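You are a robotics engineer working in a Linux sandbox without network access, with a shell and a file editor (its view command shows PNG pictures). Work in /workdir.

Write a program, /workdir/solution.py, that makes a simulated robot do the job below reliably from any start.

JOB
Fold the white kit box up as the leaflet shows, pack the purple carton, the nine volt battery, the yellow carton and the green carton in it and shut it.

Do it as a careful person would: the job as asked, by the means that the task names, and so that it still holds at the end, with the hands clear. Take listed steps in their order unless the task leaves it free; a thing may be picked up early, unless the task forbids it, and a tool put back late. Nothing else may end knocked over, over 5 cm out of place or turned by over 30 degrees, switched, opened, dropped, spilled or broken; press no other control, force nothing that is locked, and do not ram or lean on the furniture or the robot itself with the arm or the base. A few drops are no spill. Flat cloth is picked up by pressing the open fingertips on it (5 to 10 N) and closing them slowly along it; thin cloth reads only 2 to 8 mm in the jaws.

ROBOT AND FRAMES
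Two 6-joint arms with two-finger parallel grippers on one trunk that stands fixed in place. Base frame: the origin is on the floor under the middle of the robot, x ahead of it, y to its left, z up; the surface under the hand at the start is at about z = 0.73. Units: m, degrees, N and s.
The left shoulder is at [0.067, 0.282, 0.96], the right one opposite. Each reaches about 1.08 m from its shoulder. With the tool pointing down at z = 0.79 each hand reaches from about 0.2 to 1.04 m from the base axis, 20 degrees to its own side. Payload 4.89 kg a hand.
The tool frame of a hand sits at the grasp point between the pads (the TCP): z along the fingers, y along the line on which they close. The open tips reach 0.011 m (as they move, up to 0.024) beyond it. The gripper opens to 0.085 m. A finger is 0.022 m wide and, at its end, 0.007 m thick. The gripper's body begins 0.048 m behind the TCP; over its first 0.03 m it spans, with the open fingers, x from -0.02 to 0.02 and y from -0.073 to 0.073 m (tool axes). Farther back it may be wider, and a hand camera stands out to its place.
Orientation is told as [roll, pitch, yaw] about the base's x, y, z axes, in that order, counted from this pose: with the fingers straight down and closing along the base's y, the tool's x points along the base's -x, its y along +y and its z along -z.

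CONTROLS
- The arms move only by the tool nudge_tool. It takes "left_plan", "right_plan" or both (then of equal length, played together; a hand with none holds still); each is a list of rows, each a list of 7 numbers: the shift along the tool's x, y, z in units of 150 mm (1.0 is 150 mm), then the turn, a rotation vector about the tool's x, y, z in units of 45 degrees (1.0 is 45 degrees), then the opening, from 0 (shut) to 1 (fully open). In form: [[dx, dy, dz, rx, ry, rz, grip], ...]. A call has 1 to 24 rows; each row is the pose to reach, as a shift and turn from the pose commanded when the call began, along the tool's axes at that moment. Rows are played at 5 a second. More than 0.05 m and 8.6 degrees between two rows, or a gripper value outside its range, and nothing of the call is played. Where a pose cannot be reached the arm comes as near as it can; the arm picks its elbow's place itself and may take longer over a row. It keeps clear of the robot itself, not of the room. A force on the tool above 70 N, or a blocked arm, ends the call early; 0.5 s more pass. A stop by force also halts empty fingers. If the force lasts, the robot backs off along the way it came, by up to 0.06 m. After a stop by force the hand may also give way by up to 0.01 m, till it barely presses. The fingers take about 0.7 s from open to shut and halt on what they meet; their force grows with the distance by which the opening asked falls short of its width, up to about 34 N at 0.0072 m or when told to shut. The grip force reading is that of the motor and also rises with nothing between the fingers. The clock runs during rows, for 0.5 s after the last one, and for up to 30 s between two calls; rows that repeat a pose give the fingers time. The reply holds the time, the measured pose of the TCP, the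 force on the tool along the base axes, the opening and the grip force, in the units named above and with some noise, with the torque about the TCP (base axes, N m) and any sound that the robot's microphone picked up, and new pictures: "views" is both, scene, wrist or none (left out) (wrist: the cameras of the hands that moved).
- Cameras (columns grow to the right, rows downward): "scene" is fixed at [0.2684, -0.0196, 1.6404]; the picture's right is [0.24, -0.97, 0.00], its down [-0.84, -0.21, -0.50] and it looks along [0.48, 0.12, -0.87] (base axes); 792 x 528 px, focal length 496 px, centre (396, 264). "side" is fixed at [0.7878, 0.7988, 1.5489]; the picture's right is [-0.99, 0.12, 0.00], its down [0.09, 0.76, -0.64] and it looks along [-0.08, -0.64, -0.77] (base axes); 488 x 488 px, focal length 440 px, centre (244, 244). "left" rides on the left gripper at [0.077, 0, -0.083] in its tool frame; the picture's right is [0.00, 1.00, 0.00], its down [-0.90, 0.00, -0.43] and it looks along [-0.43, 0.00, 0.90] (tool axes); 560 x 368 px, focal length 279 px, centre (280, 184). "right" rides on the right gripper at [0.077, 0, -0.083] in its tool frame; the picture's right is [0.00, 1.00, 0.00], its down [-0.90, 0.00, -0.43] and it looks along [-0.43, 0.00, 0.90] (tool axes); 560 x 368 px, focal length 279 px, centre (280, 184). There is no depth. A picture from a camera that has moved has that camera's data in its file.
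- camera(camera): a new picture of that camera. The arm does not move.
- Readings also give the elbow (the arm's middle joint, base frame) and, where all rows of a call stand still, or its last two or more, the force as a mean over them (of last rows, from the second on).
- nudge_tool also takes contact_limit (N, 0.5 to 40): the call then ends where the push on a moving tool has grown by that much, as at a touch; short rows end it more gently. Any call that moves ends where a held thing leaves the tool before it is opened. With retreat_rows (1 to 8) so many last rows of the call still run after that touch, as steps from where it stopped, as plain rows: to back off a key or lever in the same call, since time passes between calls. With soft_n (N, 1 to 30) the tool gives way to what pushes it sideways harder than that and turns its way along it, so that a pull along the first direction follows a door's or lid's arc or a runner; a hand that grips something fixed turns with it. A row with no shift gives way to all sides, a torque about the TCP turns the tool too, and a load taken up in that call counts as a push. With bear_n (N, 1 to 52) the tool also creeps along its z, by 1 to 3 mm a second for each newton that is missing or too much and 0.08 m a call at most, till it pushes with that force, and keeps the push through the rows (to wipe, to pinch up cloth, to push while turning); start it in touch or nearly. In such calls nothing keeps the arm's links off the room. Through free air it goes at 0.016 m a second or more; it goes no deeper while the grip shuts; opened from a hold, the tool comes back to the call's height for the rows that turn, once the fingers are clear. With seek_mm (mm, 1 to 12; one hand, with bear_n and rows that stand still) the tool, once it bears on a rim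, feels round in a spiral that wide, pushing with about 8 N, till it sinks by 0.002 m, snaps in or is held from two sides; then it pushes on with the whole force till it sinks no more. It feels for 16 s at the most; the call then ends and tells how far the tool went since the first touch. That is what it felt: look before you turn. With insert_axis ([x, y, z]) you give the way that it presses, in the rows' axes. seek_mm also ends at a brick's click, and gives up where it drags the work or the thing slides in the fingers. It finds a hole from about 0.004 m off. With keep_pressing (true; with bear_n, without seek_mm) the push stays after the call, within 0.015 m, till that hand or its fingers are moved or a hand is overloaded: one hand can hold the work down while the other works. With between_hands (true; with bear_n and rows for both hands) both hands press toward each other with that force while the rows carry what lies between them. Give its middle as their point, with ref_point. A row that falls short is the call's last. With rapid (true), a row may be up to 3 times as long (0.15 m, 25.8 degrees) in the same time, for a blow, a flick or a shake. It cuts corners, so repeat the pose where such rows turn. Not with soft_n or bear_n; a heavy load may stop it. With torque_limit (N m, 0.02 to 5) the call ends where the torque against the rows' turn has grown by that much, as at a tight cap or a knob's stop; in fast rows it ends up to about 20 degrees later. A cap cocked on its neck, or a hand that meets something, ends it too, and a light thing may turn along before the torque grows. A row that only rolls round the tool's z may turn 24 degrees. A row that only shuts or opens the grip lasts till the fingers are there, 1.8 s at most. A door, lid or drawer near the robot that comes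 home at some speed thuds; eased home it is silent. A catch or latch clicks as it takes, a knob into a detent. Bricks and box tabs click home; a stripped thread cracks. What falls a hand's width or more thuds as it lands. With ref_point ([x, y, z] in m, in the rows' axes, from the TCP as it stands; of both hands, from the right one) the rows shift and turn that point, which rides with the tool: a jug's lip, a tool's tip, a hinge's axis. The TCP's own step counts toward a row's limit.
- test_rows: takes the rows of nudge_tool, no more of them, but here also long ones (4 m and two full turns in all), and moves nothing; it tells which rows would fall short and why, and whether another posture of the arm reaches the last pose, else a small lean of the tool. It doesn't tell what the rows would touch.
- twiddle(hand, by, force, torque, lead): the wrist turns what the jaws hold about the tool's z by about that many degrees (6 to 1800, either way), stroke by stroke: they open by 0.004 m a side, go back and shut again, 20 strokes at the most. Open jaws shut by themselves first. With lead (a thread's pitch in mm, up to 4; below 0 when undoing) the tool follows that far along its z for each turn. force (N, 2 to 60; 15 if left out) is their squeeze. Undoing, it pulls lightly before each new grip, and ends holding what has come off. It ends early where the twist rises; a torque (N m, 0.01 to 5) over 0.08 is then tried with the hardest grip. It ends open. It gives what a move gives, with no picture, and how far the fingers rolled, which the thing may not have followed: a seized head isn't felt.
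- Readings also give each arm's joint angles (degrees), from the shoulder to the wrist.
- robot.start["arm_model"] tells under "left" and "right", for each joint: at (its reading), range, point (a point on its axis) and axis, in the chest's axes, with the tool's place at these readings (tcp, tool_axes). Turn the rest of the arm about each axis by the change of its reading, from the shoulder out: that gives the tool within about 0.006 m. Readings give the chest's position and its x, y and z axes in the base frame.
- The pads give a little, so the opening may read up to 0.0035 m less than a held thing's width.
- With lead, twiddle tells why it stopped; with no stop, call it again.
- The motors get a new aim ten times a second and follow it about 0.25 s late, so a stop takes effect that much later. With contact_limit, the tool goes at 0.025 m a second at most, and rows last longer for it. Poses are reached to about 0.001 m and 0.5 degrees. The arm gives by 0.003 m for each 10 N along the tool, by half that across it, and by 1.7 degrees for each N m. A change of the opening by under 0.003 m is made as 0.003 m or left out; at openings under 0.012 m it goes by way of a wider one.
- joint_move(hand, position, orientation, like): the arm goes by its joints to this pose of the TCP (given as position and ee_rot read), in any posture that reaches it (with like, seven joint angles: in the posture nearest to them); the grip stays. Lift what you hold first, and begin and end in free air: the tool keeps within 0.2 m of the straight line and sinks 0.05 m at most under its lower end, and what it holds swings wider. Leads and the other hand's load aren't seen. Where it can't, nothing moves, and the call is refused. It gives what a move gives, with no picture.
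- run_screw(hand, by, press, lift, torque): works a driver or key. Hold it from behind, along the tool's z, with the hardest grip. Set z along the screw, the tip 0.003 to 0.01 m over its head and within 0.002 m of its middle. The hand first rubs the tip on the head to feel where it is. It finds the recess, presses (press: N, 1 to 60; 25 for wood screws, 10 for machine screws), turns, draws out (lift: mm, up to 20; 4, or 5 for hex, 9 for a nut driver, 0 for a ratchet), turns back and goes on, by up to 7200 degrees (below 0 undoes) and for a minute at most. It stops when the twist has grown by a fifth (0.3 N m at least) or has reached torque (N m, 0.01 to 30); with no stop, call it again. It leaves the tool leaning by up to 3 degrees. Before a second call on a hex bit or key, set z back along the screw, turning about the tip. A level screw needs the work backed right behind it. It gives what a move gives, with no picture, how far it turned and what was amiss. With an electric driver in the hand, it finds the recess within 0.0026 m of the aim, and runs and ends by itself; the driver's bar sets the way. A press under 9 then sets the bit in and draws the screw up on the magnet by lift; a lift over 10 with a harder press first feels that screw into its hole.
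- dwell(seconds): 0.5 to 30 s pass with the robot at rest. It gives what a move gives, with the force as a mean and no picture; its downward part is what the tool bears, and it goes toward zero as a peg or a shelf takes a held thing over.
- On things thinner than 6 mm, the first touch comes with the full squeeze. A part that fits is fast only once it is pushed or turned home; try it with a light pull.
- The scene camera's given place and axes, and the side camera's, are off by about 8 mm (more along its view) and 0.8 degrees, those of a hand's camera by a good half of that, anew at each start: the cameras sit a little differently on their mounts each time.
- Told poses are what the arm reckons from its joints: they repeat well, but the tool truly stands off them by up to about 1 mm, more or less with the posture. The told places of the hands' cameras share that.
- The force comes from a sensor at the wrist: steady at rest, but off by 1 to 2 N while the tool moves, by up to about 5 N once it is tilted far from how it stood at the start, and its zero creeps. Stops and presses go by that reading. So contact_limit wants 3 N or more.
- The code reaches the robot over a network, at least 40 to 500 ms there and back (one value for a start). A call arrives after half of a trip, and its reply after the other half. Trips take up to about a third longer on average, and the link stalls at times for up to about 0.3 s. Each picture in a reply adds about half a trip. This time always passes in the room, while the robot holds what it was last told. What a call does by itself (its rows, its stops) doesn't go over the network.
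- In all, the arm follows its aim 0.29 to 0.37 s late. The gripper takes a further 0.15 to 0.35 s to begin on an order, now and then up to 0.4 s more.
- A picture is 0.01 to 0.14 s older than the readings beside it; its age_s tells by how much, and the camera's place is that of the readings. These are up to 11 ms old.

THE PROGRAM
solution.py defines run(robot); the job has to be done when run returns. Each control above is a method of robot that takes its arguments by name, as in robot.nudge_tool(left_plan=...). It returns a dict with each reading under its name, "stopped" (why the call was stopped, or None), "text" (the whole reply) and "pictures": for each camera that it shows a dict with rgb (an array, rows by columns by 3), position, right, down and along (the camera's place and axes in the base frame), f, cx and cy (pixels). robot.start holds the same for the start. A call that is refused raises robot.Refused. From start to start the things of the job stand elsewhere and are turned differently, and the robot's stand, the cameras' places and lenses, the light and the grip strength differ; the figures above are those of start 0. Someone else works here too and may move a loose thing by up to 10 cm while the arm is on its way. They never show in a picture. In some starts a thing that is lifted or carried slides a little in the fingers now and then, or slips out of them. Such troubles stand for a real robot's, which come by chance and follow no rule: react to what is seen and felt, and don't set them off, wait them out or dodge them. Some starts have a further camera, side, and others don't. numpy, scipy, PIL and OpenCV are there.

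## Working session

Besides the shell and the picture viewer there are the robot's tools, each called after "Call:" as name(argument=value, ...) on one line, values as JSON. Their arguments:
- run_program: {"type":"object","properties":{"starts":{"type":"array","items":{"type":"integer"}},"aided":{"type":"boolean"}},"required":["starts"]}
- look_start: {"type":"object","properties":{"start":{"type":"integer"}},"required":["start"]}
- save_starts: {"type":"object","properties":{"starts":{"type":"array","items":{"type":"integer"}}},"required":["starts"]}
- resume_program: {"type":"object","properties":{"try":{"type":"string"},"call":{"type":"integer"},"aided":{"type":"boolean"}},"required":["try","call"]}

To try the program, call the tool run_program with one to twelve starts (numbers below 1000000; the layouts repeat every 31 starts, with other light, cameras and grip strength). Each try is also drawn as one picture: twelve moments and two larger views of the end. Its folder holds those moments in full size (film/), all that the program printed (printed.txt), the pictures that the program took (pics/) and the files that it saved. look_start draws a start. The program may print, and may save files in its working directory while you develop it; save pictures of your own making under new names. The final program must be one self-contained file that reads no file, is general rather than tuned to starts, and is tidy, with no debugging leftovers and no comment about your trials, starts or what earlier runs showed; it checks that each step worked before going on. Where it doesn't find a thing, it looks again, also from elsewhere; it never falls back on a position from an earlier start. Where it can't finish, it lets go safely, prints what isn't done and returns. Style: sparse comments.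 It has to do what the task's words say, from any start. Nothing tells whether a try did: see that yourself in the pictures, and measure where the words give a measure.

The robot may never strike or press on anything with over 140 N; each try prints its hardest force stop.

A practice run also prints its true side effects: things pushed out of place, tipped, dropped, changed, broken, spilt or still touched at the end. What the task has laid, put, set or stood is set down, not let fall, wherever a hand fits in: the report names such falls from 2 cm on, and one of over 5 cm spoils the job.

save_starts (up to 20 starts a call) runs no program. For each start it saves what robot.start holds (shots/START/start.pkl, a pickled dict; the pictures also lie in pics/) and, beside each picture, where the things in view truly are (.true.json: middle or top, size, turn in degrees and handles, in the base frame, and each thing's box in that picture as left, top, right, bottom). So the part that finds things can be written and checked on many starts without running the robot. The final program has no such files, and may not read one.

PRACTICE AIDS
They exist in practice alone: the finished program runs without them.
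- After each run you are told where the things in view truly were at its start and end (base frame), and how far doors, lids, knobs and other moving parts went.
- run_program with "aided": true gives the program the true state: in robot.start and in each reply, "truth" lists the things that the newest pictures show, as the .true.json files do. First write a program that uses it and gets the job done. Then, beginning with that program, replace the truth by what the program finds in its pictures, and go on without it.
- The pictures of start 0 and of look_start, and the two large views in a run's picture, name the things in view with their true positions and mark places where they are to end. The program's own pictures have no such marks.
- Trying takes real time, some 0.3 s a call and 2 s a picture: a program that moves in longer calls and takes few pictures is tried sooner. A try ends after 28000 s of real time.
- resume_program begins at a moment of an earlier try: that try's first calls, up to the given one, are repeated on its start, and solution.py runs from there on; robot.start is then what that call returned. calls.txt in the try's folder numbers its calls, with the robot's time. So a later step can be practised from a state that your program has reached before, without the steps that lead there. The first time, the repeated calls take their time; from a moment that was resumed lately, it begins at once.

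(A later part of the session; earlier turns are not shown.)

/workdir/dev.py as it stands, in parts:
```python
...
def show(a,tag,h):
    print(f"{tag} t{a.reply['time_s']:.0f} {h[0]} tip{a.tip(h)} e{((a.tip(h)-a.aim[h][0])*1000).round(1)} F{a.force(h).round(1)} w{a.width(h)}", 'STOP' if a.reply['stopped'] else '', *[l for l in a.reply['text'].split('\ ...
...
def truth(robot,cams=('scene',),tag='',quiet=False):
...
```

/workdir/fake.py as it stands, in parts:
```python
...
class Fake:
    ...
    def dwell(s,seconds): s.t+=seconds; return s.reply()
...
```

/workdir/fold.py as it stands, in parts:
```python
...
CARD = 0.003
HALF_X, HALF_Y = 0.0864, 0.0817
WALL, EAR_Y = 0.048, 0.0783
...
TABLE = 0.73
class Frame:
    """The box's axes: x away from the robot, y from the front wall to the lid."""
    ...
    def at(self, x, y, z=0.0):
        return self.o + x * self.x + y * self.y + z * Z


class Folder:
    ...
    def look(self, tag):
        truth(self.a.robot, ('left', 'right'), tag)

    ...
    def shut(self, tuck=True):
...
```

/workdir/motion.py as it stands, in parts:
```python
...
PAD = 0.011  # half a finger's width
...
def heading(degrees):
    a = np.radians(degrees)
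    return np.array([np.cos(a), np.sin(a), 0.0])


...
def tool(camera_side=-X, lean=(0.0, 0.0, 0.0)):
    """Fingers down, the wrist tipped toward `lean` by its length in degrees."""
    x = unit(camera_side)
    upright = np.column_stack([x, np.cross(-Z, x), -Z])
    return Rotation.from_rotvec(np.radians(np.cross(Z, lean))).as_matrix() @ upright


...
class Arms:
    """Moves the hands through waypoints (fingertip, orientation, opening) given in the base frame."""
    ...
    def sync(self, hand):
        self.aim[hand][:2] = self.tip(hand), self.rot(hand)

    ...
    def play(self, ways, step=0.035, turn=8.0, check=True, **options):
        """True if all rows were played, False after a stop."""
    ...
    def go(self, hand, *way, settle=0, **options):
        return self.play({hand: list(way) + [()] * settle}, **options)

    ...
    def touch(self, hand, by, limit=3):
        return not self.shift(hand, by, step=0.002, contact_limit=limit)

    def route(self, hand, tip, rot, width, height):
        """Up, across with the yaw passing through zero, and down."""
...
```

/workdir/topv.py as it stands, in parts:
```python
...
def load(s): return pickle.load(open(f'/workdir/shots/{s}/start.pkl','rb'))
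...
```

```bash
cd /workdir; cat fold.py; cat solution.py; cat dev.py
```

```text
from motion import *
from dev import show, truth

CARD = 0.003
HALF_X, HALF_Y = 0.0864, 0.0817
WALL, EAR_Y = 0.048, 0.0783
SIDE_LENGTH, WING_LENGTH, FRONT_LENGTH = 0.0486, 0.040, 0.102
WING_X, LID_Y, FLAP_Y = 0.082, 0.1295, 0.2825
TABLE = 0.73


class Frame:
    """The box's axes: x away from the robot, y from the front wall to the lid."""

    def __init__(self, centre, toward_lid):
        self.o = np.array([centre[0], centre[1], TABLE])
        self.y = unit(toward_lid)
        self.x = np.cross(self.y, Z) * np.sign(self.y[1])
        self.front, self.back = ("right", "left") if self.y[1] > 0 else ("left", "right")

    def at(self, x, y, z=0.0):
        return self.o + x * self.x + y * self.y + z * Z


class Folder:
    def __init__(self, arms, box):
        self.a, self.box = arms, box

    def look(self, tag):
        truth(self.a.robot, ('left', 'right'), tag)

    def park(self, hand):
        a = self.a
        a.go(hand, *a.route(hand, np.array([0.62, 0.36 * SIDE[hand], TABLE + 0.1]), DOWN, 0.0, TABLE + 0.085))

    def hold(self, hand, point, rot, width=OPEN, force=30, height=0.085):
        a = self.a
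        lean = -rot[:, 2] * [1, 1, 0]
        rest = point + Z * (CARD + PAD * np.linalg.norm(lean))
        a.go(hand, *a.route(hand, rest + 0.02 * Z, rot, width, TABLE + height), (rest + 0.006 * Z,), settle=2)
        self.bear(hand, force)

    def let_go(self, hand):
        a = self.a
        a.sync(hand)
        a.go(hand, (a.aim[hand][0] + 0.025 * Z,), (a.aim[hand][0] + 0.1 * Z,), settle=2, check=False)
        a.sync(hand)

    def preload(self, hand, tip, out, push, free, force):
        """Steps the finger against an edge until it bears `force`; returns where it aims and where the edge is."""
        a = self.a
        for _ in range(7):
            a.go(hand, (tip(out),), settle=2)
            felt = (free - a.force(hand)) @ push
            if felt > force - 1.5:
                return out, (tip(0) - a.tip(hand)) @ push
            out -= np.clip((force - felt) / 3600, 0.001, 0.004 if felt > 2 else 0.003)
        raise Trouble("the card's edge was not felt")

    def prise(self, hand, hinge, push, length, rot, preload=17, angle=38):
        """Presses on the panel's edge and takes it up by friction, so that it stays ajar."""
        a = self.a
        def tip(out, z): return hinge * [1, 1, 0] - push * (out + PAD) + z * Z
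        a.go(hand, *a.route(hand, tip(length + 0.007, TABLE + 0.028), rot, 0.0, TABLE + 0.085), settle=2)
        free = a.force(hand)
        touched = a.touch(hand, -0.034 * Z)
        floor = a.aim[hand][0][2]
        if not touched or abs(floor - TABLE) > 0.0025:
            raise Trouble("no bare table beside the card")
        out, edge = self.preload(hand, lambda out: tip(out, floor - 0.0003), length - 0.001, push, free, preload)
        print('edge', out, edge, length)
        def arc(t): return tip(edge - length * (1 - np.cos(t)) - (edge - out) * (1 - 0.7 * np.sin(t)), floor + length * np.sin(t))
        a.go(hand, *[(arc(t),) for t in np.radians(np.linspace(4, angle, 9))], step=0.006, settle=2)
        show(a, 'lifted', hand)
        self.look('lifted')
        a.go(hand, (tip(edge + 0.003, floor + length * np.sin(np.radians(angle))),), (tip(edge + 0.005, floor + 0.0008),), step=0.012)
        return floor, edge, free

    def overfold(self, hand, hinge, push, length, top, camera_side, leans):
        a = self.a
        def pose(angle):
            t, rot = np.radians(angle), tool(camera_side, -push * np.interp(angle, [90, 150], leans))
            back = hinge + (length - 0.0115) * (Z * np.sin(t) - push * np.cos(t)) - CARD / 2 * (push * np.sin(t) + Z * np.cos(t))
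            return back - rot[:, 0] * np.sign(rot[:, 0] @ push) * PAD, rot
        a.go(hand, pose(90), settle=2, step=0.006)
        show(a, '90', hand)
        if abs(a.force(hand) @ push) < 1.5: raise Trouble('the panel did not come up')
        a.go(hand, *map(pose, np.linspace(90, top, int((top - 90) / 6) + 2)), settle=3, step=0.006)
        show(a, 'top', hand)
        if top > 120: a.robot.dwell(seconds=7)
        self.look('top')
        a.go(hand, *map(pose, np.linspace(top, 75, int((top - 75) / 9) + 2)), (hinge - push * 0.055 + Z * (length + 0.01),))
        self.look('rest')

    def fold_flat(self, hand, hinge, push, length, top, camera_side):
        a, rot = self.a, tool(camera_side)
        floor, edge, free = self.prise(hand, hinge, push, length, rot)
        self.look('ajar')
        def tip(out, z): return hinge * [1, 1, 0] - push * (out + PAD) + z * Z
        out, edge = self.preload(hand, lambda out: tip(out, floor + 0.0008), edge - 0.002, push, free, 6)
        print('edge2', out, edge)
        slip = length * np.cos(np.radians(15)) + 0.0005 - edge
        way = [(tip((length - 0.002) * np.cos(t) + 0.0015 * np.sin(t) - slip, floor + length * np.sin(t) - 0.009),) for t in np.radians(np.arange(20, 75, 10))]
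        a.go(hand, *way, step=0.005)
        self.overfold(hand, hinge + push * np.clip(slip, -0.003, 0.003), push, length, top, camera_side, (0, 10))

    def fold_overhanging(self, hand, hinge, push, length, top):
        a = self.a
        way = []
        for angle in range(0, 81, 10):
            t = np.radians(angle)
            rot = tool(-push, -push * (40 - angle * 0.22))
            corner = hinge + length * (Z * np.sin(t) - push * np.cos(t)) - CARD / 2 * (push * np.sin(t) + Z * np.cos(t))
            way.append((corner + 0.011 * rot[:, 2] + PAD * rot[:, 0], rot))
        a.go(hand, *a.route(hand, way[0][0] - 0.018 * push - 0.006 * Z, way[0][1], 0.0, TABLE + 0.06), (way[0][0] - 0.006 * Z,))
        a.go(hand, *way, step=0.006)
        self.overfold(hand, hinge, push, length, top, -push, (22, 20))

    def far_side(self):
        b = self.box
        self.hold(b.back, b.at(-0.055, 0), tool(-b.x, -25 * b.x))
        self.fold_flat(b.front, b.at(HALF_X, 0, CARD / 2), -b.x, SIDE_LENGTH, 166, -b.x)
        self.park(b.front)
        self.let_go(b.back)
        self.park(b.back)

    def near_side(self):
        b = self.box
        self.hold(b.front, b.at(0.03, 0), tool(-b.x, 20 * b.x))
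        self.fold_overhanging(b.back, b.at(-HALF_X, 0, CARD / 2), b.x, SIDE_LENGTH, 166)
        self.park(b.back)
        self.let_go(b.front)
        self.park(b.front)

    def ear(self, hand, across, along, top=153, first=-62, stay=0):
        a, b = self.a, self.box
        inward, outward = -across * b.x, along * b.y
        pivot = b.at(across * HALF_X, along * EAR_Y, 0.016)
        def tip(angle):
            t = np.radians(angle)
            ahead = inward * np.cos(t) - outward * np.sin(t)
            gap = CARD / 2 + PAD * abs(np.cos(t)) + 0.007 * abs(np.sin(t))
            return pivot + 0.038 * (outward * np.cos(t) + inward * np.sin(t)) - gap * ahead
        a.go(hand, *a.route(hand, tip(first), tool(-b.x), 0.0, TABLE + 0.085))
        a.go(hand, *[(tip(t),) for t in np.linspace(first + 12, top, 18)], settle=2)
        if stay: a.robot.dwell(seconds=stay); self.look('top')
        show(a, 'ear', hand)
        a.go(hand, *[(tip(t),) for t in np.linspace(top, 55, 7)], (tip(55) + 0.07 * Z,))
        self.look('rest')

    def ears(self, along):
        b = self.box
        pusher, holder = (b.front, b.back) if along < 0 else (b.back, b.front)
        self.hold(holder, b.at(0, -along * 0.15), tool(-along * b.y), 0.07, 20)
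        for across in (1, -1):
            self.ear(pusher, across, along)
        self.park(pusher)
        self.let_go(holder)
        self.park(holder)

    def raise_front(self):
        a, b = self.a, self.box
        hand, hinge, rot = b.front, b.at(0, -HALF_Y, CARD / 2), tool(-b.y)
        self.hold(b.back, b.at(0, 0.022), tool(b.y, 27 * b.y), 0.06)
        floor, edge, free = self.prise(hand, hinge - 0.053 * b.y, b.y, FRONT_LENGTH - 0.053, rot, 16, 36)
        self.look('ajar')
        def tip(out, z): return (hinge * [1, 1, 0] - b.y * (out + PAD) + Z * (floor + z),)
        for pts in ([(0.0995, 0.0008), (0.097, 0.009), (0.0935, 0.017), (0.089, 0.026), (0.084, 0.035), (0.076, 0.047), (0.066, 0.058)], [(0.055, 0.064), (0.043, 0.067), (0.015, 0.067), (0.0, 0.068)]):
            a.go(hand, *[tip(*p) for p in pts], step=0.005, settle=2)
            show(a, str(pts[-1]), hand); self.look('')
        a.go(hand, tip(0.08, 0.072))
        self.look('rest')

    def roll_over(self):
        a, b = self.a, self.box
        hand, hinge = b.front, b.at(0, -HALF_Y)
        def pose(out, height, lean, width):
            rot = tool(-b.x, -lean * b.y)
            across = rot[:, 1] * np.sign(rot[:, 1] @ b.y)
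            return hinge - out * b.y + height * Z + across * width / 2, rot, width
        a.go(hand, pose(0.125, 0.05, 55, 0.04), pose(0.125, 0.02, 55, 0.04), settle=2)
        for pts in ([(0.075, 0.02, 55, 0.04), (0.055, 0.023, 55, 0.04), (0.04, 0.027, 55, 0.04), (0.02, 0.033, 55, 0.042), (0.001, 0.037, 55, 0.046), (0.001, 0.035, 38, 0.048)],
                    [(0.001, 0.031, 23, 0.047), (0.001, 0.027, 13, 0.039), (0.001, 0.024, 8, 0.029)], [(0.001, 0.023, 4, 0.019), (0.001, 0.024, 2, 0.014)], [(-0.0032, 0.026, 0, 0.0)], [(-0.0032, -0.005, 0, 0.0)]):
            for k in range(3):
                if a.go(hand, *[pose(*p) for p in pts], step=0.005, turn=4, settle=3, check=False): break
                print(a.reply['stopped']); pts=pts[-1:]
            show(a, str(pts[-1]), hand); self.look('')
        a.sync(hand)
        a.grip(hand, 0.03, check=False)
        self.look('open')

    def seat(self):
        a, b = self.a, self.box
        hand, top = b.front, b.at(0, -0.0765, 0.053)
        a.go(hand, *a.route(hand, top + 0.012 * Z, tool(-b.x), 0.0, TABLE + 0.07))
        a.touch(hand, -0.018 * Z, 5)
        show(a, 'touch', hand)
        for n in (20, 35):
            a.go(hand, (), (), (), (), bear_n=n); show(a, 'seat', hand); self.look(''); a.sync(hand)
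        a.shift(hand, 0.025 * Z, check=False); a.sync(hand)
        self.look('seated')

    def pinch_front(self):
        a, b = self.a, self.box
        a.go(b.front, *a.route(b.front, b.at(0, -0.0784, 0.012), tool(-b.x), 0.03, TABLE + 0.075))
        a.grip(b.front, 0.0)
        show(a, 'pinch', b.front)

    def raise_back(self):
        a, b = self.a, self.box
        hand, rot = b.back, tool(-b.x, -50 * b.x)
        def tip(angle):
            t = np.radians(angle)
            normal = Z * np.cos(t) - b.y * np.sin(t)
            edge = b.at(-HALF_X, HALF_Y + 0.036 * np.cos(t), CARD / 2 + 0.036 * np.sin(t)) - CARD / 2 * normal
            push = unit(b.x * np.cos(t) + np.tan(np.radians(50)) * normal)
            return edge - push * (PAD * abs(push @ rot[:, 0]) + 0.007 * abs(push @ rot[:, 1])) + min(0.011 + angle / 5000, 0.016) * rot[:, 2]
        start = tip(0) - 0.005 * Z
        a.go(hand, *a.route(hand, start - 0.022 * b.x, rot, 0.0, TABLE + 0.07), (start,))
        for t0 in (0, 30, 62):
            a.go(hand, *[(tip(t),) for t in np.linspace(t0, t0 + 31, 6)], settle=2); show(a, 'raise', hand); self.look('')
        a.robot.dwell(seconds=10); show(a, 'dwelt', hand)
        a.go(hand, *[(tip(t),) for t in np.linspace(90, 28, 7)], (tip(28) - 0.04 * b.x,))
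        self.look('rest')

    def bear(self, hand, force):
        a = self.a
        if not a.touch(hand, -0.02 * Z, 5):
            raise Trouble("no card under the holding hand")
        a.go(hand, (), (), (), bear_n=force, keep_pressing=True, insert_axis=list(a.aim[hand][1].T @ -Z))
        show(a, 'hold', hand)

    def near_wing(self):
        b = self.box
        self.fold_overhanging(b.front, b.at(-WING_X, 0.22, CARD / 2), b.x, WING_LENGTH, 170)
        self.park(b.front)
        self.let_go(b.back)
        self.park(b.back)

    def far_wing(self):
        b = self.box
        self.fold_flat(b.back, b.at(WING_X, 0.22, CARD / 2), -b.x, WING_LENGTH, 170, -b.x)
        self.park(b.back)
        self.let_go(b.front)

    def flap(self, top):
        b = self.box
        self.fold_flat(b.back, b.at(-0.03, FLAP_Y, CARD / 2), -b.y, WING_LENGTH, top, b.y)
        self.park(b.back)
        self.let_go(b.front)
        self.park(b.front)

    def shut(self, tuck=True):
        a, b = self.a, self.box
        front, back = b.front, b.back
        lean = tool(-b.y, -35 * b.y)
        def corner(y, z): return (b.at(0, y, z) + PAD * lean[:, 0],)
        def behind(angle, along, ahead=0.0, tilt=38):
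            wall, lid = np.radians([min(angle, 90), angle])
            rot = tool(b.y, tilt * b.y)
            point = b.at(0, HALF_Y + WALL * np.cos(wall) + along * np.cos(lid) + CARD / 2 * np.sin(lid) - ahead,
                         CARD / 2 + WALL * np.sin(wall) + along * np.sin(lid) - CARD / 2 * np.cos(lid))
            return point + PAD * rot[:, 0], rot, 0.07
        def on_lid(e, along=0.035, ahead=0.001): return behind(180 - e, along, ahead, np.clip(e - 5, 0, 38))
        def flap(elevation, fold):
            e, t = np.radians(elevation), np.radians(fold - elevation)
            return corner(HALF_Y - 0.153 * np.cos(e) - 0.029 * np.cos(t) - 0.0015 * np.sin(t),
                          max(0.061, 0.0494 + 0.153 * np.sin(e) - 0.029 * np.sin(t) + 0.0015 * np.cos(t)))
        def step(tag, ways, **kw):
            a.play({h: list(w) + [(), ()] for h, w in ways.items()}, **kw)
            for h in ways: show(a, tag, h)
            truth(a.robot, ('scene', 'left', 'right'))
        a.go(front, *a.route(front, *corner(-0.095, 0.044), lean, 0.07, TABLE + 0.1), corner(-0.0835, 0.044), settle=2)
        tip, rot, width = behind(35, 0.018)
        a.go(back, *a.route(back, tip + 0.16 * b.y, rot, width, TABLE + 0.22))
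        step('under', {back: [behind(35, 0.018)]}, step=0.02)
        step('wall', {back: [behind(t, 0.018) for t in np.linspace(40, 90, 11)]}, step=0.006)
        step('e60', {back: [on_lid(e, 0.018) for e in (85, 80, 75, 70, 65, 60)]}, step=0.004)
        step('e40', {back: [on_lid(e, s) for e, s in ((55, 0.02), (50, 0.023), (45, 0.026), (40, 0.029))]}, step=0.004)
        step('e25', {back: [on_lid(e, s) for e, s in ((35, 0.032), (30, 0.035), (25, 0.035))]}, step=0.004)
        if tuck:
            step('flap', {front: [corner(-0.11, 0.044), flap(25, 35), flap(25, 48), flap(25, 60), flap(25, 80), flap(25, 101)]}, step=0.008)
            step('e16', {back: [on_lid(e) for e in (22, 19, 16)], front: [flap(e, 101) for e in (22, 19, 16)]})
        step('e11', {back: [on_lid(e) for e in (14, 12.5, 11)]})
        if tuck:
            step('off', {front: [corner(-0.11, 0.065), corner(-0.11, 0.04), corner(-0.0835, 0.04)]}, step=0.01)
        step('e0', {back: [on_lid(e) for e in (8, 5, 2, 0)]})
        step('e-5', {back: [on_lid(e) for e in (-2, -5)]})
        a.go(front, corner(-0.11, 0.044), corner(-0.11, 0.09), (b.at(0, -0.06, 0.08), tool(-b.y, -30 * b.y)))
        a.touch(front, -0.035 * Z, 12); show(a, 'press', front); self.look('')
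        a.robot.dwell(seconds=10)
        step('up', {back: [(a.aim[back][0] + 0.1 * Z + 0.05 * b.y,)]}, step=0.015)
        step('up2', {front: [(a.aim[front][0] + 0.006 * Z,)]}, step=0.002)
        step('up3', {front: [(a.aim[front][0] + 0.05 * Z - 0.08 * b.y,)]}, step=0.01)
        a.robot.dwell(seconds=10); truth(a.robot, ('scene', 'left', 'right'))
import sys; sys.path.insert(0,'/workdir')
from fold import *
def run(robot):
    a=Arms(robot); f=Folder(a,None)
    def loc():
        t=truth(robot,('scene','right'))['white kit box']; f.box=Frame(t['centre'],heading(t['yaw']+90)); return f.box
    b=loc()
    f.hold(b.front,b.at(0,0.18),tool(-b.y,-20*b.y),0.07,height=0.14); b=loc()
    f.flap(98); b=loc()
    f.pinch_front()
    a.go(b.front,(a.aim[b.front][0]-0.04*X,tool(-X)),step=0.005,settle=2); b=loc()
    for across in (1,-1): f.ear(b.back,across,1,164,50,7)
    a.sync(b.front); a.grip(b.front,0.03); f.park(b.back)
    f.hold(b.front,b.at(0,0),tool(-b.y,-15*b.y),0.06); b=loc()
    f.raise_back(); f.let_go(b.front); b=loc()
    for h in HANDS: a.go(h,*a.route(h,np.array([0.62,0.36*SIDE[h],0.9]),DOWN,0.0,0.85))
    for name,p,yaw,w,ht,slot in (('purple carton',(0.756,0.302),124,0.053,0.017,(-0.036,0.026)),('nine volt battery',(0.935,0.329),-139,0.026,0.018,(-0.036,-0.032)),('green carton',(0.946,-0.368),58,0.044,0.018,(0.036,0.028)),('yellow carton',(0.82,-0.385),38,0.036,0.02,(0.036,-0.028))):
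        h='left' if p[1]>0 else 'right'
        for k in range(2):
            R=tool(-heading(wrap(yaw,180))); tip=np.array([*p,TABLE+0.006])
            a.go(h,*a.route(h,tip+0.03*Z,R,w+0.02,0.8),settle=2)
            t=truth(robot,(h,),quiet=True)[name]; p,yaw=t['centre'][:2],t['yaw']
        R=tool(-heading(wrap(yaw,180))); tip=np.array([*p,TABLE+0.006])
        a.go(h,(tip+0.03*Z,R),(tip,),settle=2); f0=a.force(h); a.grip(h,w-0.007)
        a.shift(h,0.07*Z,settle=4); print(name,a.width(h),a.force(h)-f0)
        goal=b.at(*slot,0.0095); R=tool(-b.x)
        a.go(h,(np.array([0.62,0.3*SIDE[h],0.95]),R),(goal+0.21*Z,),(goal+0.01*Z,)); a.go(h,(goal,),step=0.004,settle=2); show(a,'set',h)
        a.grip(h,w+0.007); a.go(h,(goal+0.21*Z,),(np.array([0.62,0.36*SIDE[h],0.95]),))
    b=loc()
    f.shut()
import numpy as np, time
np.set_printoptions(precision=4,suppress=True,linewidth=200)
T0=time.time(); LAST={}
def show(a,tag,h):
    print(f"{tag} t{a.reply['time_s']:.0f} {h[0]} tip{a.tip(h)} e{((a.tip(h)-a.aim[h][0])*1000).round(1)} F{a.force(h).round(1)} w{a.width(h)}", 'STOP' if a.reply['stopped'] else '', *[l for l in a.reply['text'].split('\n') if l and not l.startswith(('left','right','chest','time_s','truth'))][:2])
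SH={'left side':'Ls','right side':'Rs','left front ear':'LF','right front ear':'RF','left back ear':'LB','right back ear':'RB','front wall':'fw','wall top':'wt','inner wall':'iw','back wall':'bw','lid':'lid','lid flap':'flap','left lid wing':'Lw','right lid wing':'Rw'}
def truth(robot,cams=('scene',),tag='',quiet=False):
    T={}
    for c in cams:
        r=robot.camera(camera=c)
        for t in r.get('truth',[]): T[t['name']]=t
    b=T.get('white kit box',{})
    if not quiet: print('  ',tag,'BOX',b.get('centre'),b.get('yaw'),b.get('tilt'),' '.join(f"{SH.get(k[14:],k)}={t['now']:.0f}" for k,t in sorted(T.items()) if 'now' in t and (abs(t['now']-LAST.get(k,0))>0.7)))
    LAST.update({k:t['now'] for k,t in T.items() if 'now' in t})
    return T
```

```bash
cd /workdir; ls runs | tail -5; grep -n "" runs/036_start14/calls.txt | tail -90 | cut -c1-140; tail -50 runs/036_start14/printed.txt | cut -c1-200
```

```text
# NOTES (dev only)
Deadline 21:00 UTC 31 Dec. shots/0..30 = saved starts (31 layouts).
032_start14
033_start14
034_start14
035_start14
036_start14
379:379 602.7 s nudge_tool
380:380 602.8 s camera
381:381 604.4 s nudge_tool
382:382 606.8 s nudge_tool
383:383 608.8 s nudge_tool
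384:384 614.3 s nudge_tool
385:385 615.2 s nudge_tool
386:386 617.0 s nudge_tool
387:387 618.7 s nudge_tool
388:388 622.7 s nudge_tool
389:389 625.6 s nudge_tool
390:390 625.7 s camera
391:391 627.5 s nudge_tool
392:392 627.6 s camera
393:393 629.2 s nudge_tool
394:394 631.7 s nudge_tool
395:395 633.6 s nudge_tool
396:396 638.6 s nudge_tool
397:397 640.3 s nudge_tool
398:398 642.0 s nudge_tool
399:399 645.8 s nudge_tool
400:400 645.9 s camera
401:401 646.0 s camera
402:402 650.2 s nudge_tool
403:403 654.8 s nudge_tool
404:404 657.5 s nudge_tool
405:405 657.6 s camera
406:406 657.7 s camera
407:407 657.9 s camera
408:408 661.3 s nudge_tool
409:409 661.4 s camera
410:410 661.5 s camera
411:411 661.6 s camera
412:412 664.0 s nudge_tool
413:413 664.1 s camera
414:414 664.3 s camera
415:415 664.4 s camera
416:416 666.4 s nudge_tool
417:417 666.5 s camera
418:418 666.6 s camera
419:419 666.8 s camera
420:420 668.6 s nudge_tool
421:421 668.7 s camera
422:422 668.8 s camera
423:423 669.0 s camera
424:424 674.0 s nudge_tool
425:425 674.0 s camera
426:426 674.2 s camera
427:427 674.3 s camera
428:428 676.1 s nudge_tool
429:429 676.2 s camera
430:430 676.4 s camera
431:431 676.5 s camera
432:432 678.3 s nudge_tool
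433:433 678.4 s camera
434:434 678.5 s camera
435:435 678.7 s camera
436:436 680.4 s nudge_tool
437:437 680.5 s camera
438:438 680.6 s camera
439:439 680.8 s camera
440:440 682.8 s nudge_tool
441:441 682.9 s camera
442:442 683.0 s camera
443:443 683.1 s camera
444:444 684.7 s nudge_tool
445:445 684.8 s camera
446:446 684.9 s camera
447:447 685.1 s camera
448:448 687.0 s nudge_tool
449:449 690.6 s nudge_tool
450:450 690.7 s camera
451:451 690.8 s camera
452:452 701.5 s dwell
453:453 704.2 s nudge_tool
454:454 704.3 s camera
455:455 704.5 s camera
456:456 704.6 s camera
457:457 706.4 s nudge_tool
458:458 706.5 s camera
459:459 706.6 s camera
460:460 706.8 s camera
461:461 709.9 s nudge_tool
462:462 710.0 s camera
463:463 710.2 s camera
464:464 710.3 s camera
465:465 721.0 s dwell
466:466 721.0 s camera
467:467 721.2 s camera
468:468 721.3 s camera
raise t518 l tip[0.6155 0.0446 0.7279] e[-0.8 -0.1 -1.6] F[-3.   0.9 -5.4] w0.0 
    BOX [0.698, -0.074, 0.731] 0.0 0 bw=23
raise t521 l tip[0.6173 0.0376 0.7456] e[-2.   1.3 -0.9] F[-5.9  4.2 -5.6] w0.0 
    BOX [0.7, -0.074, 0.731] -1.0 0 bw=58 lid=12
raise t523 l tip[0.6234 0.0193 0.7575] e[-0.8  4.3 -0.2] F[-3.1 11.8 -1.6] w0.0 
    BOX [0.701, -0.076, 0.731] 0.0 0 bw=91 LB=98 lid=19 RB=98
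dwelt t523 l tip[0.6234 0.0193 0.7575] e[-0.8  4.3 -0.2] F[-3.1 11.8 -1.6] w0.0 
   rest BOX [0.701, -0.076, 0.731] 0.0 0 bw=45 LB=95 lid=20 RB=97
    BOX [0.701, -0.076, 0.731] 0.0 0 
purple carton 0.0524 [-0.39 -0.38 -0.88]
set t565 l tip[ 0.6659 -0.0493  0.7421] e[0.9 0.7 2.6] F[-0.4  0.6 -1. ] w0.0524 
nine volt battery 0.0265 [-0.22 -0.18 -0.5 ]
set t591 l tip[ 0.6659 -0.1073  0.7424] e[0.9 0.7 2.9] F[-0.1  1.  -0.3] w0.0265 
green carton 0.0432 [-0.8   0.01 -0.58]
set t617 r tip[ 0.7371 -0.0481  0.7396] e[ 0.1 -0.1  0.1] F[-0.1 -0.  -0. ] w0.0432 
yellow carton 0.0357 [-0.5  -0.07 -0.21]
set t640 r tip[ 0.7367 -0.1047  0.7394] e[-0.3 -0.7 -0.1] F[-0.2  0.1 -0.2] w0.0357 
    BOX [0.701, -0.076, 0.731] 0.0 0 
under t658 l tip[0.7013 0.0701 0.7629] e[0.3 0.8 1.5] F[2.5 0.9 2.2] w0.0707 
    BOX [0.701, -0.076, 0.731] 0.0 0 
wall t661 l tip[0.7014 0.017  0.7934] e[0.4 1.1 2.7] F[2.  1.6 2.3] w0.0707 
    BOX [0.701, -0.076, 0.731] 0.0 0 bw=79 lid=30
e60 t664 l tip[0.7017 0.0071 0.7917] e[0.7 1.4 2.6] F[1.6 1.8 3.2] w0.0711 
    BOX [0.7, -0.076, 0.731] 0.0 0 bw=85 lid=38
e40 t666 l tip[ 0.7014 -0.0065  0.7959] e[0.4 1.  2.9] F[2.3 2.1 2.2] w0.0707 
    BOX [0.7, -0.076, 0.731] 0.0 0 bw=91 lid=43
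e25 t669 l tip[ 0.7015 -0.0149  0.7954] e[0.5 1.2 3.5] F[1.2 1.7 2.7] w0.0707 
    BOX [0.7, -0.076, 0.731] 0.0 0 lid=58
flap t674 r tip[ 0.7007 -0.151   0.8104] e[-0.3 -0.6  0.5] F[ 0.  -2.2  1.8] w0.07 
    BOX [0.701, -0.076, 0.731] 0.0 0 flap=50
e16 t676 l tip[ 0.702  -0.0164  0.7937] e[1.  1.4 5.2] F[-0.   3.3  4.9] w0.0711 
e16 t676 r tip[ 0.7007 -0.1548  0.7869] e[-0.3 -0.4  0.4] F[ 0.4 -2.7  1.6] w0.07 
    BOX [0.701, -0.077, 0.731] 0.0 0 lid=64 flap=58
e11 t678 l tip[ 0.7017 -0.0163  0.7944] e[0.7 2.1 7.9] F[-0.7  5.5 11.2] w0.0711 
    BOX [0.701, -0.077, 0.731] 0.0 0 
off t680 r tip[ 0.7005 -0.1951  0.7849] e[0. 0. 0.] F[-0.1 -1.4  1.5] w0.07 STOP stopped in row 6 (left hand): the held thing left the tool; the commanded pose is now the measured one
    BOX [0.702, -0.077, 0.731] 0.0 0 lid=72 flap=40
e0 t683 l tip[ 0.7011 -0.0187  0.7853] e[0.1 0.6 4.3] F[-0.2  0.5  2.8] w0.0704 
    BOX [0.702, -0.077, 0.731] 0.0 0 lid=83
e-5 t685 l tip[ 0.701  -0.019   0.7835] e[-0.   0.3  5.5] F[-0.9  1.   5.6] w0.0704 
    BOX [0.702, -0.077, 0.731] 0.0 0 lid=86
press t691 r tip[ 0.7011 -0.136   0.7904] e[0. 0. 0.] F[-1.5 -1.4  4.3] w0.0704 STOP stopped in row 15 (right hand): the force on the tool changed by as much as was asked; the commanded pose now lies 
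    BOX [0.702, -0.077, 0.731] 0.0 0 lid=88 flap=8
up t704 l tip[0.7011 0.0321 0.8814] e[0.1 1.4 3.4] F[-0.5  1.2 -0.3] w0.07 
    BOX [0.702, -0.077, 0.731] 0.0 0 
up2 t706 r tip[ 0.7014 -0.1362  0.7951] e[ 0.3 -0.2 -1.3] F[-0.  -1.2  1.1] w0.07 
    BOX [0.702, -0.077, 0.731] 0.0 0 lid=86 flap=22
up3 t710 r tip[ 0.7012 -0.2161  0.8449] e[ 0.1 -0.1 -1.5] F[-0.2 -0.9  1.1] w0.07 
    BOX [0.702, -0.077, 0.731] 0.0 0 bw=49 LB=90 lid=49 flap=27 RB=89
    BOX [0.702, -0.077, 0.731] 0.0 0 
```

```bash
cd /workdir; cp solution.py /tmp/flap_pack_shut.py; python - <<'E'
s=open('fold.py').read()
i=s.index("    def shut(self")
s=s[:i]+'''    def shut(self):
        a, b = self.a, self.box
        front, back = b.front, b.back
        def corner(y, z, lean=35):
            rot = tool(-b.y, -lean * b.y)
            return b.at(0, y, z) + PAD * rot[:, 0], rot, 0.07
        def behind(angle, along, ahead=0.0, tilt=38):
            wall, lid = np.radians([min(angle, 90), angle])
            rot = tool(b.y, tilt * b.y)
            point = b.at(0, HALF_Y + WALL * np.cos(wall) + along * np.cos(lid) + CARD / 2 * np.sin(lid) - ahead,
                         CARD / 2 + WALL * np.sin(wall) + along * np.sin(lid) - CARD / 2 * np.cos(lid))
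            return point + PAD * rot[:, 0], rot, 0.07
        def on_lid(e, along=0.035, ahead=0.001): return behind(180 - e, along, ahead, np.clip(e - 5, 20, 38))
        def step(tag, ways, **kw):
            a.play({h: list(w) + [(), ()] for h, w in ways.items()}, **kw)
            for h in ways: show(a, tag, h)
            truth(a.robot, ('scene', 'left', 'right'))
        a.go(front, *a.route(front, *corner(-0.095, 0.044), TABLE + 0.1), settle=3); a.sync(front)
        a.go(front, corner(-0.0835, 0.044), settle=2)
        tip, rot, width = behind(35, 0.018)
        a.go(back, *a.route(back, tip + 0.16 * b.y, rot, width, TABLE + 0.22), (tip + 0.01 * b.y,), settle=3); a.sync(back)
        step('wall', {back: [behind(t, 0.018) for t in np.linspace(35, 90, 12)]}, step=0.006)
        step('e60', {back: [on_lid(e, 0.018) for e in (85, 80, 75, 70, 65, 60)]}, step=0.004)
        step('e40', {back: [on_lid(e, s) for e, s in ((55, 0.02), (50, 0.023), (45, 0.026), (40, 0.029))]}, step=0.004)
        step('e22', {back: [on_lid(e, s) for e, s in ((35, 0.032), (30, 0.035), (25, 0.035), (21, 0.035))]}, step=0.004)
        step('out', {front: [corner(-0.118, 0.044), corner(-0.118, 0.076, 0)]}, step=0.012); a.sync(front)
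        step('flap1', {front: [corner(-0.1, 0.076, 0), corner(-0.087, 0.063, 0)]}, step=0.004)
        step('flap2', {front: [corner(-0.078, 0.058, 0), corner(-0.0705, 0.056, 0)]}, step=0.004)
        step('e16', {back: [on_lid(e) for e in (19, 17, 15)]})
        step('e11', {back: [on_lid(e) for e in (13, 11, 9)]})
        step('off', {front: [corner(-0.1, 0.06, 0), corner(-0.1, 0.04, 35), corner(-0.0835, 0.04)]}, step=0.01)
        step('e0', {back: [on_lid(e) for e in (6, 3, 0)]})
        a.go(front, corner(-0.11, 0.044), corner(-0.11, 0.09), corner(-0.05, 0.075, 15))
        a.touch(front, -0.035 * Z, 12); show(a, 'press', front); self.look('')
        a.robot.dwell(seconds=5)
        step('up', {back: [(a.aim[back][0] + 0.1 * Z + 0.05 * b.y,)]}, step=0.015)
        step('up2', {front: [(a.aim[front][0] + 0.006 * Z,)]}, step=0.002)
        step('up3', {front: [(a.aim[front][0] + 0.05 * Z - 0.08 * b.y,)]}, step=0.01)
        a.robot.dwell(seconds=20); truth(a.robot, ('scene', 'left', 'right'))
'''
open('fold.py','w').write(s)
E
cat > solution.py <<'E'
import sys; sys.path.insert(0,'/workdir')
from fold import *
def run(robot):
    a=Arms(robot); f=Folder(a,None)
    t=truth(robot,('scene','right'))['white kit box']; f.box=Frame(t['centre'],heading(t['yaw']+90))
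    f.shut()
E
grep -n "press\|up" runs/033_start14/printed.txt | tail -8 | cut -c1-150; python - <<'E'
import json
t=json.load(open('/workdir/shots/14/pics/000_scene.true.json')) if True else 0
for x in (t if isinstance(t,list) else t.get('things',t)): print(str(x)[:330])
E
```

```text
34:press t714 r tip[ 0.6989 -0.137   0.7822] e[0. 0. 0.] F[-1.3 -1.5  8. ] w0.0619 STOP stopped in row 18 (right hand): the force on the tool changed 
36:up t728 l tip[0.6985 0.0288 0.8802] e[-0.5 -0.9  2.2] F[-0.4  1.2 -0.1] w0.0704 
38:up2 t730 r tip[ 0.6986 -0.1368  0.7859] e[-0.3  0.1 -2.3] F[-0.1 -0.9  1.2] w0.07 
40:up3 t733 r tip[ 0.6994 -0.2165  0.8363] e[ 0.4  0.4 -1.9] F[-0. -1.  1.] w0.07 
{'name': 'white kit box', 'centre': [0.783, -0.067, 0.731], 'size': [0.173, 0.163, 0.003], 'yaw': 0.0, 'tilt': 0, 'foot_top_z': [0.73, 0.733], 'box': [309, 218, 419, 300]}
{'name': 'purple carton', 'centre': [0.755, 0.301, 0.738], 'size': [0.06, 0.053, 0.017], 'yaw': 124.0, 'tilt': 0, 'foot_top_z': [0.73, 0.747], 'box': [464, 360, 507, 402]}
{'name': 'white kit box inside', 'top': [0.783, -0.065, 0.733], 'size': [0.146, 0.126], 'yaw': 0.0}
{'name': 'nine volt battery', 'centre': [0.935, 0.329, 0.739], 'size': [0.049, 0.026, 0.018], 'yaw': -139.0, 'tilt': 0, 'foot_top_z': [0.73, 0.747], 'box': [395, 434, 419, 471]}
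{'name': 'yellow carton', 'centre': [0.729, -0.305, 0.74], 'size': [0.062, 0.036, 0.02], 'yaw': 39.0, 'tilt': 0, 'foot_top_z': [0.73, 0.75], 'box': [320, 171, 344, 196]}
{'name': 'green carton', 'centre': [0.946, -0.368, 0.739], 'size': [0.066, 0.044, 0.018], 'yaw': 58.0, 'tilt': 0, 'foot_top_z': [0.73, 0.748], 'box': [224, 189, 250, 214]}
{'name': 'white kit box left lid wing', 'centre': [0.683, 0.143, 0.731], 'handles': [[0.67, 0.154, 0.731]], 'moves': 'turns', 'axis': [0.0, 1.0, 0.0], 'pivot': [0.701, 0.14, 0.731], 'now': 0.0, 'shut_open': [90.0, 0.0], 'box': [433, 281, 487, 331]}
{'name': 'white kit box lid flap', 'centre': [0.784, 0.235, 0.731], 'handles': [[0.784, 0.248, 0.731]], 'moves': 'turns', 'axis': [1.0, 0.0, 0.0], 'pivot': [0.784, 0.216, 0.731], 'now': 0.0, 'shut_open': [90.0, 0.0], 'box': [407, 335, 484, 390]}
{'name': 'white kit box lid', 'centre': [0.783, 0.139, 0.731], 'moves': 'turns', 'axis': [1.0, 0.0, 0.0], 'pivot': [0.783, 0.063, 0.731], 'now': 0.0, 'shut_open': [90.0, 0.0], 'box': [360, 280, 478, 377]}
{'name': 'white kit box left back ear', 'centre': [0.673, 0.039, 0.731], 'handles': [[0.682, 0.059, 0.731]], 'moves': 'turns', 'axis': [1.0, 0.0, 0.0], 'pivot': [0.672, 0.012, 0.731], 'now': 0.0, 'shut_open': [90.0, 0.0], 'box': [419, 254, 447, 280]}
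{'name': 'white kit box inner wall', 'centre': [0.783, -0.227, 0.731], 'handles': [[0.783, -0.243, 0.731]], 'moves': 'turns', 'axis': [-1.0, 0.0, 0.0], 'pivot': [0.783, -0.203, 0.731], 'now': 0.0, 'shut_open': [90.0, 0.0], 'box': [292, 194, 364, 232]}
{'name': 'white kit box wall top', 'centre': [0.783, -0.2, 0.731], 'moves': 'turns', 'axis': [-1.0, 0.0, 0.0], 'pivot': [0.783, -0.197, 0.731], 'now': -0.0, 'shut_open': [90.0, 0.0], 'box': [299, 205, 366, 234]}
{'name': 'white kit box back wall', 'centre': [0.783, 0.039, 0.731], 'moves': 'turns', 'axis': [1.0, 0.0, 0.0], 'pivot': [0.783, 0.015, 0.731], 'now': -0.0, 'shut_open': [90.0, 0.0], 'box': [346, 264, 432, 317]}
{'name': 'white kit box left front ear', 'centre': [0.672, -0.174, 0.731], 'handles': [[0.682, -0.197, 0.731]], 'moves': 'turns', 'axis': [-1.0, 0.0, 0.0], 'pivot': [0.672, -0.145, 0.731], 'now': -0.0, 'shut_open': [90.0, 0.0], 'box': [366, 198, 395, 218]}
{'name': 'white kit box front wall', 'centre': [0.783, -0.173, 0.731], 'moves': 'turns', 'axis': [-1.0, 0.0, 0.0], 'pivot': [0.783, -0.149, 0.731], 'now': -0.0, 'shut_open': [90.0, 0.0], 'box': [299, 206, 378, 248]}
{'name': 'white kit box right lid wing', 'centre': [0.884, 0.142, 0.731], 'handles': [[0.898, 0.153, 0.731]], 'moves': 'turns', 'axis': [0.0, -1.0, 0.0], 'pivot': [0.865, 0.139, 0.731], 'now': 0.0, 'shut_open': [90.0, 0.0], 'box': [355, 318, 402, 378]}
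```

Call:
resume_program(try="036_start14", call=399, aided=true)

```text
start 14: the program ran to its end; ended at 733 s after 71 calls; force stops 0; side effects: none; picture: runs/037_start14/film.png
truly, at the start (base frame, m): white kit box middle [0.783, -0.067, 0.731], turned 0.0 degrees; purple carton middle [0.755, 0.301, 0.738], turned 124.0 degrees; white kit box inside top [0.783, -0.065, 0.733], turned 0.0 degrees; nine volt battery middle [0.935, 0.329, 0.739], turned -139.0 degrees; yellow carton middle [0.729, -0.305, 0.74], turned 39.0 degrees; green carton middle [0.946, -0.368, 0.739], turned 58.0 degrees; white kit box left lid wing middle [0.683, 0.143, 0.731], turned to 0.0 degrees (shut 90.0, open 0.0); white kit box lid flap middle [0.784, 0.235, 0.731], turned to 0.0 degrees (shut 90.0, open 0.0); white kit box lid middle [0.783, 0.139, 0.731], turned to 0.0 degrees (shut 90.0, open 0.0); white kit box left back ear middle [0.673, 0.039, 0.731], turned to 0.0 degrees (shut 90.0, open 0.0); white kit box inner wall middle [0.783, -0.227, 0.731], turned to 0.0 degrees (shut 90.0, open 0.0); white kit box wall top middle [0.783, -0.2, 0.731], turned to -0.0 degrees (shut 90.0, open 0.0); white kit box back wall middle [0.783, 0.039, 0.731], turned to -0.0 degrees (shut 90.0, open 0.0); white kit box left front ear middle [0.672, -0.174, 0.731], turned to -0.0 degrees (shut 90.0, open 0.0); white kit box front wall middle [0.783, -0.173, 0.731], turned to -0.0 degrees (shut 90.0, open 0.0); white kit box right lid wing middle [0.884, 0.142, 0.731], turned to 0.0 degrees (shut 90.0, open 0.0)
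truly, at the end (base frame, m): white kit box middle [0.702, -0.077, 0.731], turned 0.0 degrees; purple carton middle [0.668, -0.05, 0.741], turned 180.0 degrees; white kit box inside top [0.702, -0.075, 0.733], turned 0.0 degrees; nine volt battery middle [0.667, -0.108, 0.742], turned -180.0 degrees; yellow carton middle [0.739, -0.106, 0.743], turned 0.0 degrees; green carton middle [0.739, -0.049, 0.742], turned 0.0 degrees; white kit box lid flap middle [0.702, 0.002, 0.936], turned to 18.2 degrees (shut 90.0, open 0.0); white kit box lid middle [0.703, 0.023, 0.843], turned to 50.3 degrees (shut 90.0, open 0.0); white kit box wall top middle [0.702, -0.156, 0.78], turned to 85.9 degrees (shut 90.0, open 0.0); white kit box right lid wing middle [0.782, 0.004, 0.843], turned to 98.9 degrees (shut 90.0, open 0.0); white kit box left lid wing middle [0.622, 0.005, 0.843], turned to 93.7 degrees (shut 90.0, open 0.0); white kit box front wall middle [0.702, -0.159, 0.756], turned to 89.4 degrees (shut 90.0, open 0.0); white kit box inner wall middle [0.702, -0.152, 0.756], turned to 93.3 degrees (shut 90.0, open 0.0); white kit box back wall middle [0.703, 0.02, 0.75], turned to 49.1 degrees (shut 90.0, open 0.0); white kit box left back ear middle [0.643, 0.002, 0.756], turned to 89.6 degrees (shut 90.0, open 0.0); white kit box right back ear middle [0.762, 0.001, 0.756], turned to 89.2 degrees (shut 90.0, open 0.0)
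truly, parts that move: white kit box left lid wing turns from 90 (shut) to 0 (open) degrees: 0 at the start, 0 to 93.7 on the way, 93.7 at the end; white kit box lid flap turns from 90 (shut) to 0 (open) degrees: 0 at the start, 0 to 100.8 on the way, 18.2 at the end; white kit box lid turns from 90 (shut) to 0 (open) degrees: 0 at the start, 0 to 89.6 on the way, 50.3 at the end; white kit box left back ear turns from 90 (shut) to 0 (open) degrees: 0 at the start, 0 to 159.9 on the way, 89.6 at the end; white kit box inner wall turns from 90 (shut) to 0 (open) degrees: 0 at the start, 0 to 93.3 on the way, 93.3 at the end; white kit box wall top turns from 90 (shut) to 0 (open) degrees: -0 at the start, -0 to 87.6 on the way, 85.9 at the end; white kit box back wall turns from 90 (shut) to 0 (open) degrees: -0 at the start, -0 to 90.8 on the way, 49.1 at the end; white kit box left front ear turns from 90 (shut) to 0 (open) degrees: -0 at the start, -0 to -0 on the way, -0 at the end
    BOX [0.701, -0.076, 0.731] 0.0 0 bw=45 fw=89 iw=93 LB=95 Lw=94 Ls=89 lid=20 flap=49 Rw=99 Rs=89 wt=86
wall t662 l tip[0.7014 0.0161 0.7907] e[ 0.4  0.2 -0. ] F[2.2 1.8 1.9] w0.0707 
    BOX [0.701, -0.076, 0.731] 0.0 0 bw=81 lid=30 RB=97
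e60 t665 l tip[0.7011 0.006  0.7895] e[0.1 0.3 0.4] F[3.1 2.  3.7] w0.0707 
    BOX [0.701, -0.076, 0.731] 0.0 0 bw=87 lid=39
e40 t667 l tip[ 0.7015 -0.0074  0.7934] e[0.5 0.2 0.4] F[2.2 2.3 2.4] w0.0707 
    BOX [0.701, -0.076, 0.731] 0.0 0 bw=91 lid=48
e22 t670 l tip[ 0.7014 -0.0169  0.7903] e[0.4 0.2 0.6] F[1.5 1.2 3.1] w0.0707 
    BOX [0.701, -0.076, 0.731] 0.0 0 lid=67
out t673 r tip[ 0.7012 -0.2049  0.8066] e[0.2 0.1 0.6] F[-0.5 -0.6 -0.4] w0.0683 
    BOX [0.701, -0.076, 0.731] 0.0 0 
flap1 t678 r tip[ 0.701  -0.1742  0.7935] e[-0.  -0.2  0.5] F[-0.2 -1.9 -0.3] w0.0694 
    BOX [0.701, -0.076, 0.731] 0.0 0 lid=66 flap=70
flap2 t680 r tip[ 0.7012 -0.1575  0.7862] e[ 0.2 -0.   0.2] F[-1.1 -3.1 -0.5] w0.0694 
    BOX [0.701, -0.076, 0.731] 0.0 0 flap=97
e16 t682 l tip[ 0.7021 -0.017   0.7905] e[1.1 1.3 4.3] F[-0.8  6.4 10.7] w0.0711 
    BOX [0.701, -0.076, 0.731] 0.0 0 bw=91 flap=99
e11 t685 l tip[ 0.7023 -0.0177  0.7885] e[1.3 1.6 5.8] F[-0.5  5.8 13.5] w0.0717 
    BOX [0.701, -0.077, 0.731] 0.0 0 lid=69 flap=101
off t687 r tip[ 0.7007 -0.1863  0.7732] e[0. 0. 0.] F[ 0.5 -1.4  0.9] w0.0697 STOP stopped in row 8 (left hand): the held thing left the tool; the commanded pose is now the measured one
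    BOX [0.702, -0.077, 0.731] 0.0 0 bw=90 lid=71 flap=55
e0 t689 l tip[ 0.7019 -0.0198  0.7867] e[0.9 0.2 9.5] F[ 0.3  0.7 10.6] w0.0711 
    BOX [0.702, -0.077, 0.731] 0.0 0 lid=81
press t696 r tip[ 0.7019 -0.1359  0.7878] e[0. 0. 0.] F[-0.2 -1.3  3.3] w0.0697 STOP stopped in row 12 (right hand): the force on the tool changed by as much as was asked; the commanded pose now lies on the row's line, as far along as the tool got
    BOX [0.702, -0.077, 0.731] 0.0 0 lid=90 flap=5
up t705 l tip[0.702  0.0298 0.8848] e[ 1.  -0.3  7.6] F[1.1 1.2 0.7] w0.07 
    BOX [0.702, -0.077, 0.731] 0.0 0 flap=6
up2 t708 r tip[ 0.7011 -0.1354  0.7931] e[-0.8  0.5 -0.7] F[ 0.3 -0.7  0.4] w0.0697 
    BOX [0.702, -0.077, 0.731] 0.0 0 lid=88 flap=13
up3 t711 r tip[ 0.7013 -0.2156  0.8424] e[-0.6  0.3 -1.4] F[-0.3 -0.4  0.1] w0.0697 
    BOX [0.702, -0.077, 0.731] 0.0 0 bw=49 LB=90 lid=50 flap=18 RB=89
    BOX [0.702, -0.077, 0.731] 0.0 0
```

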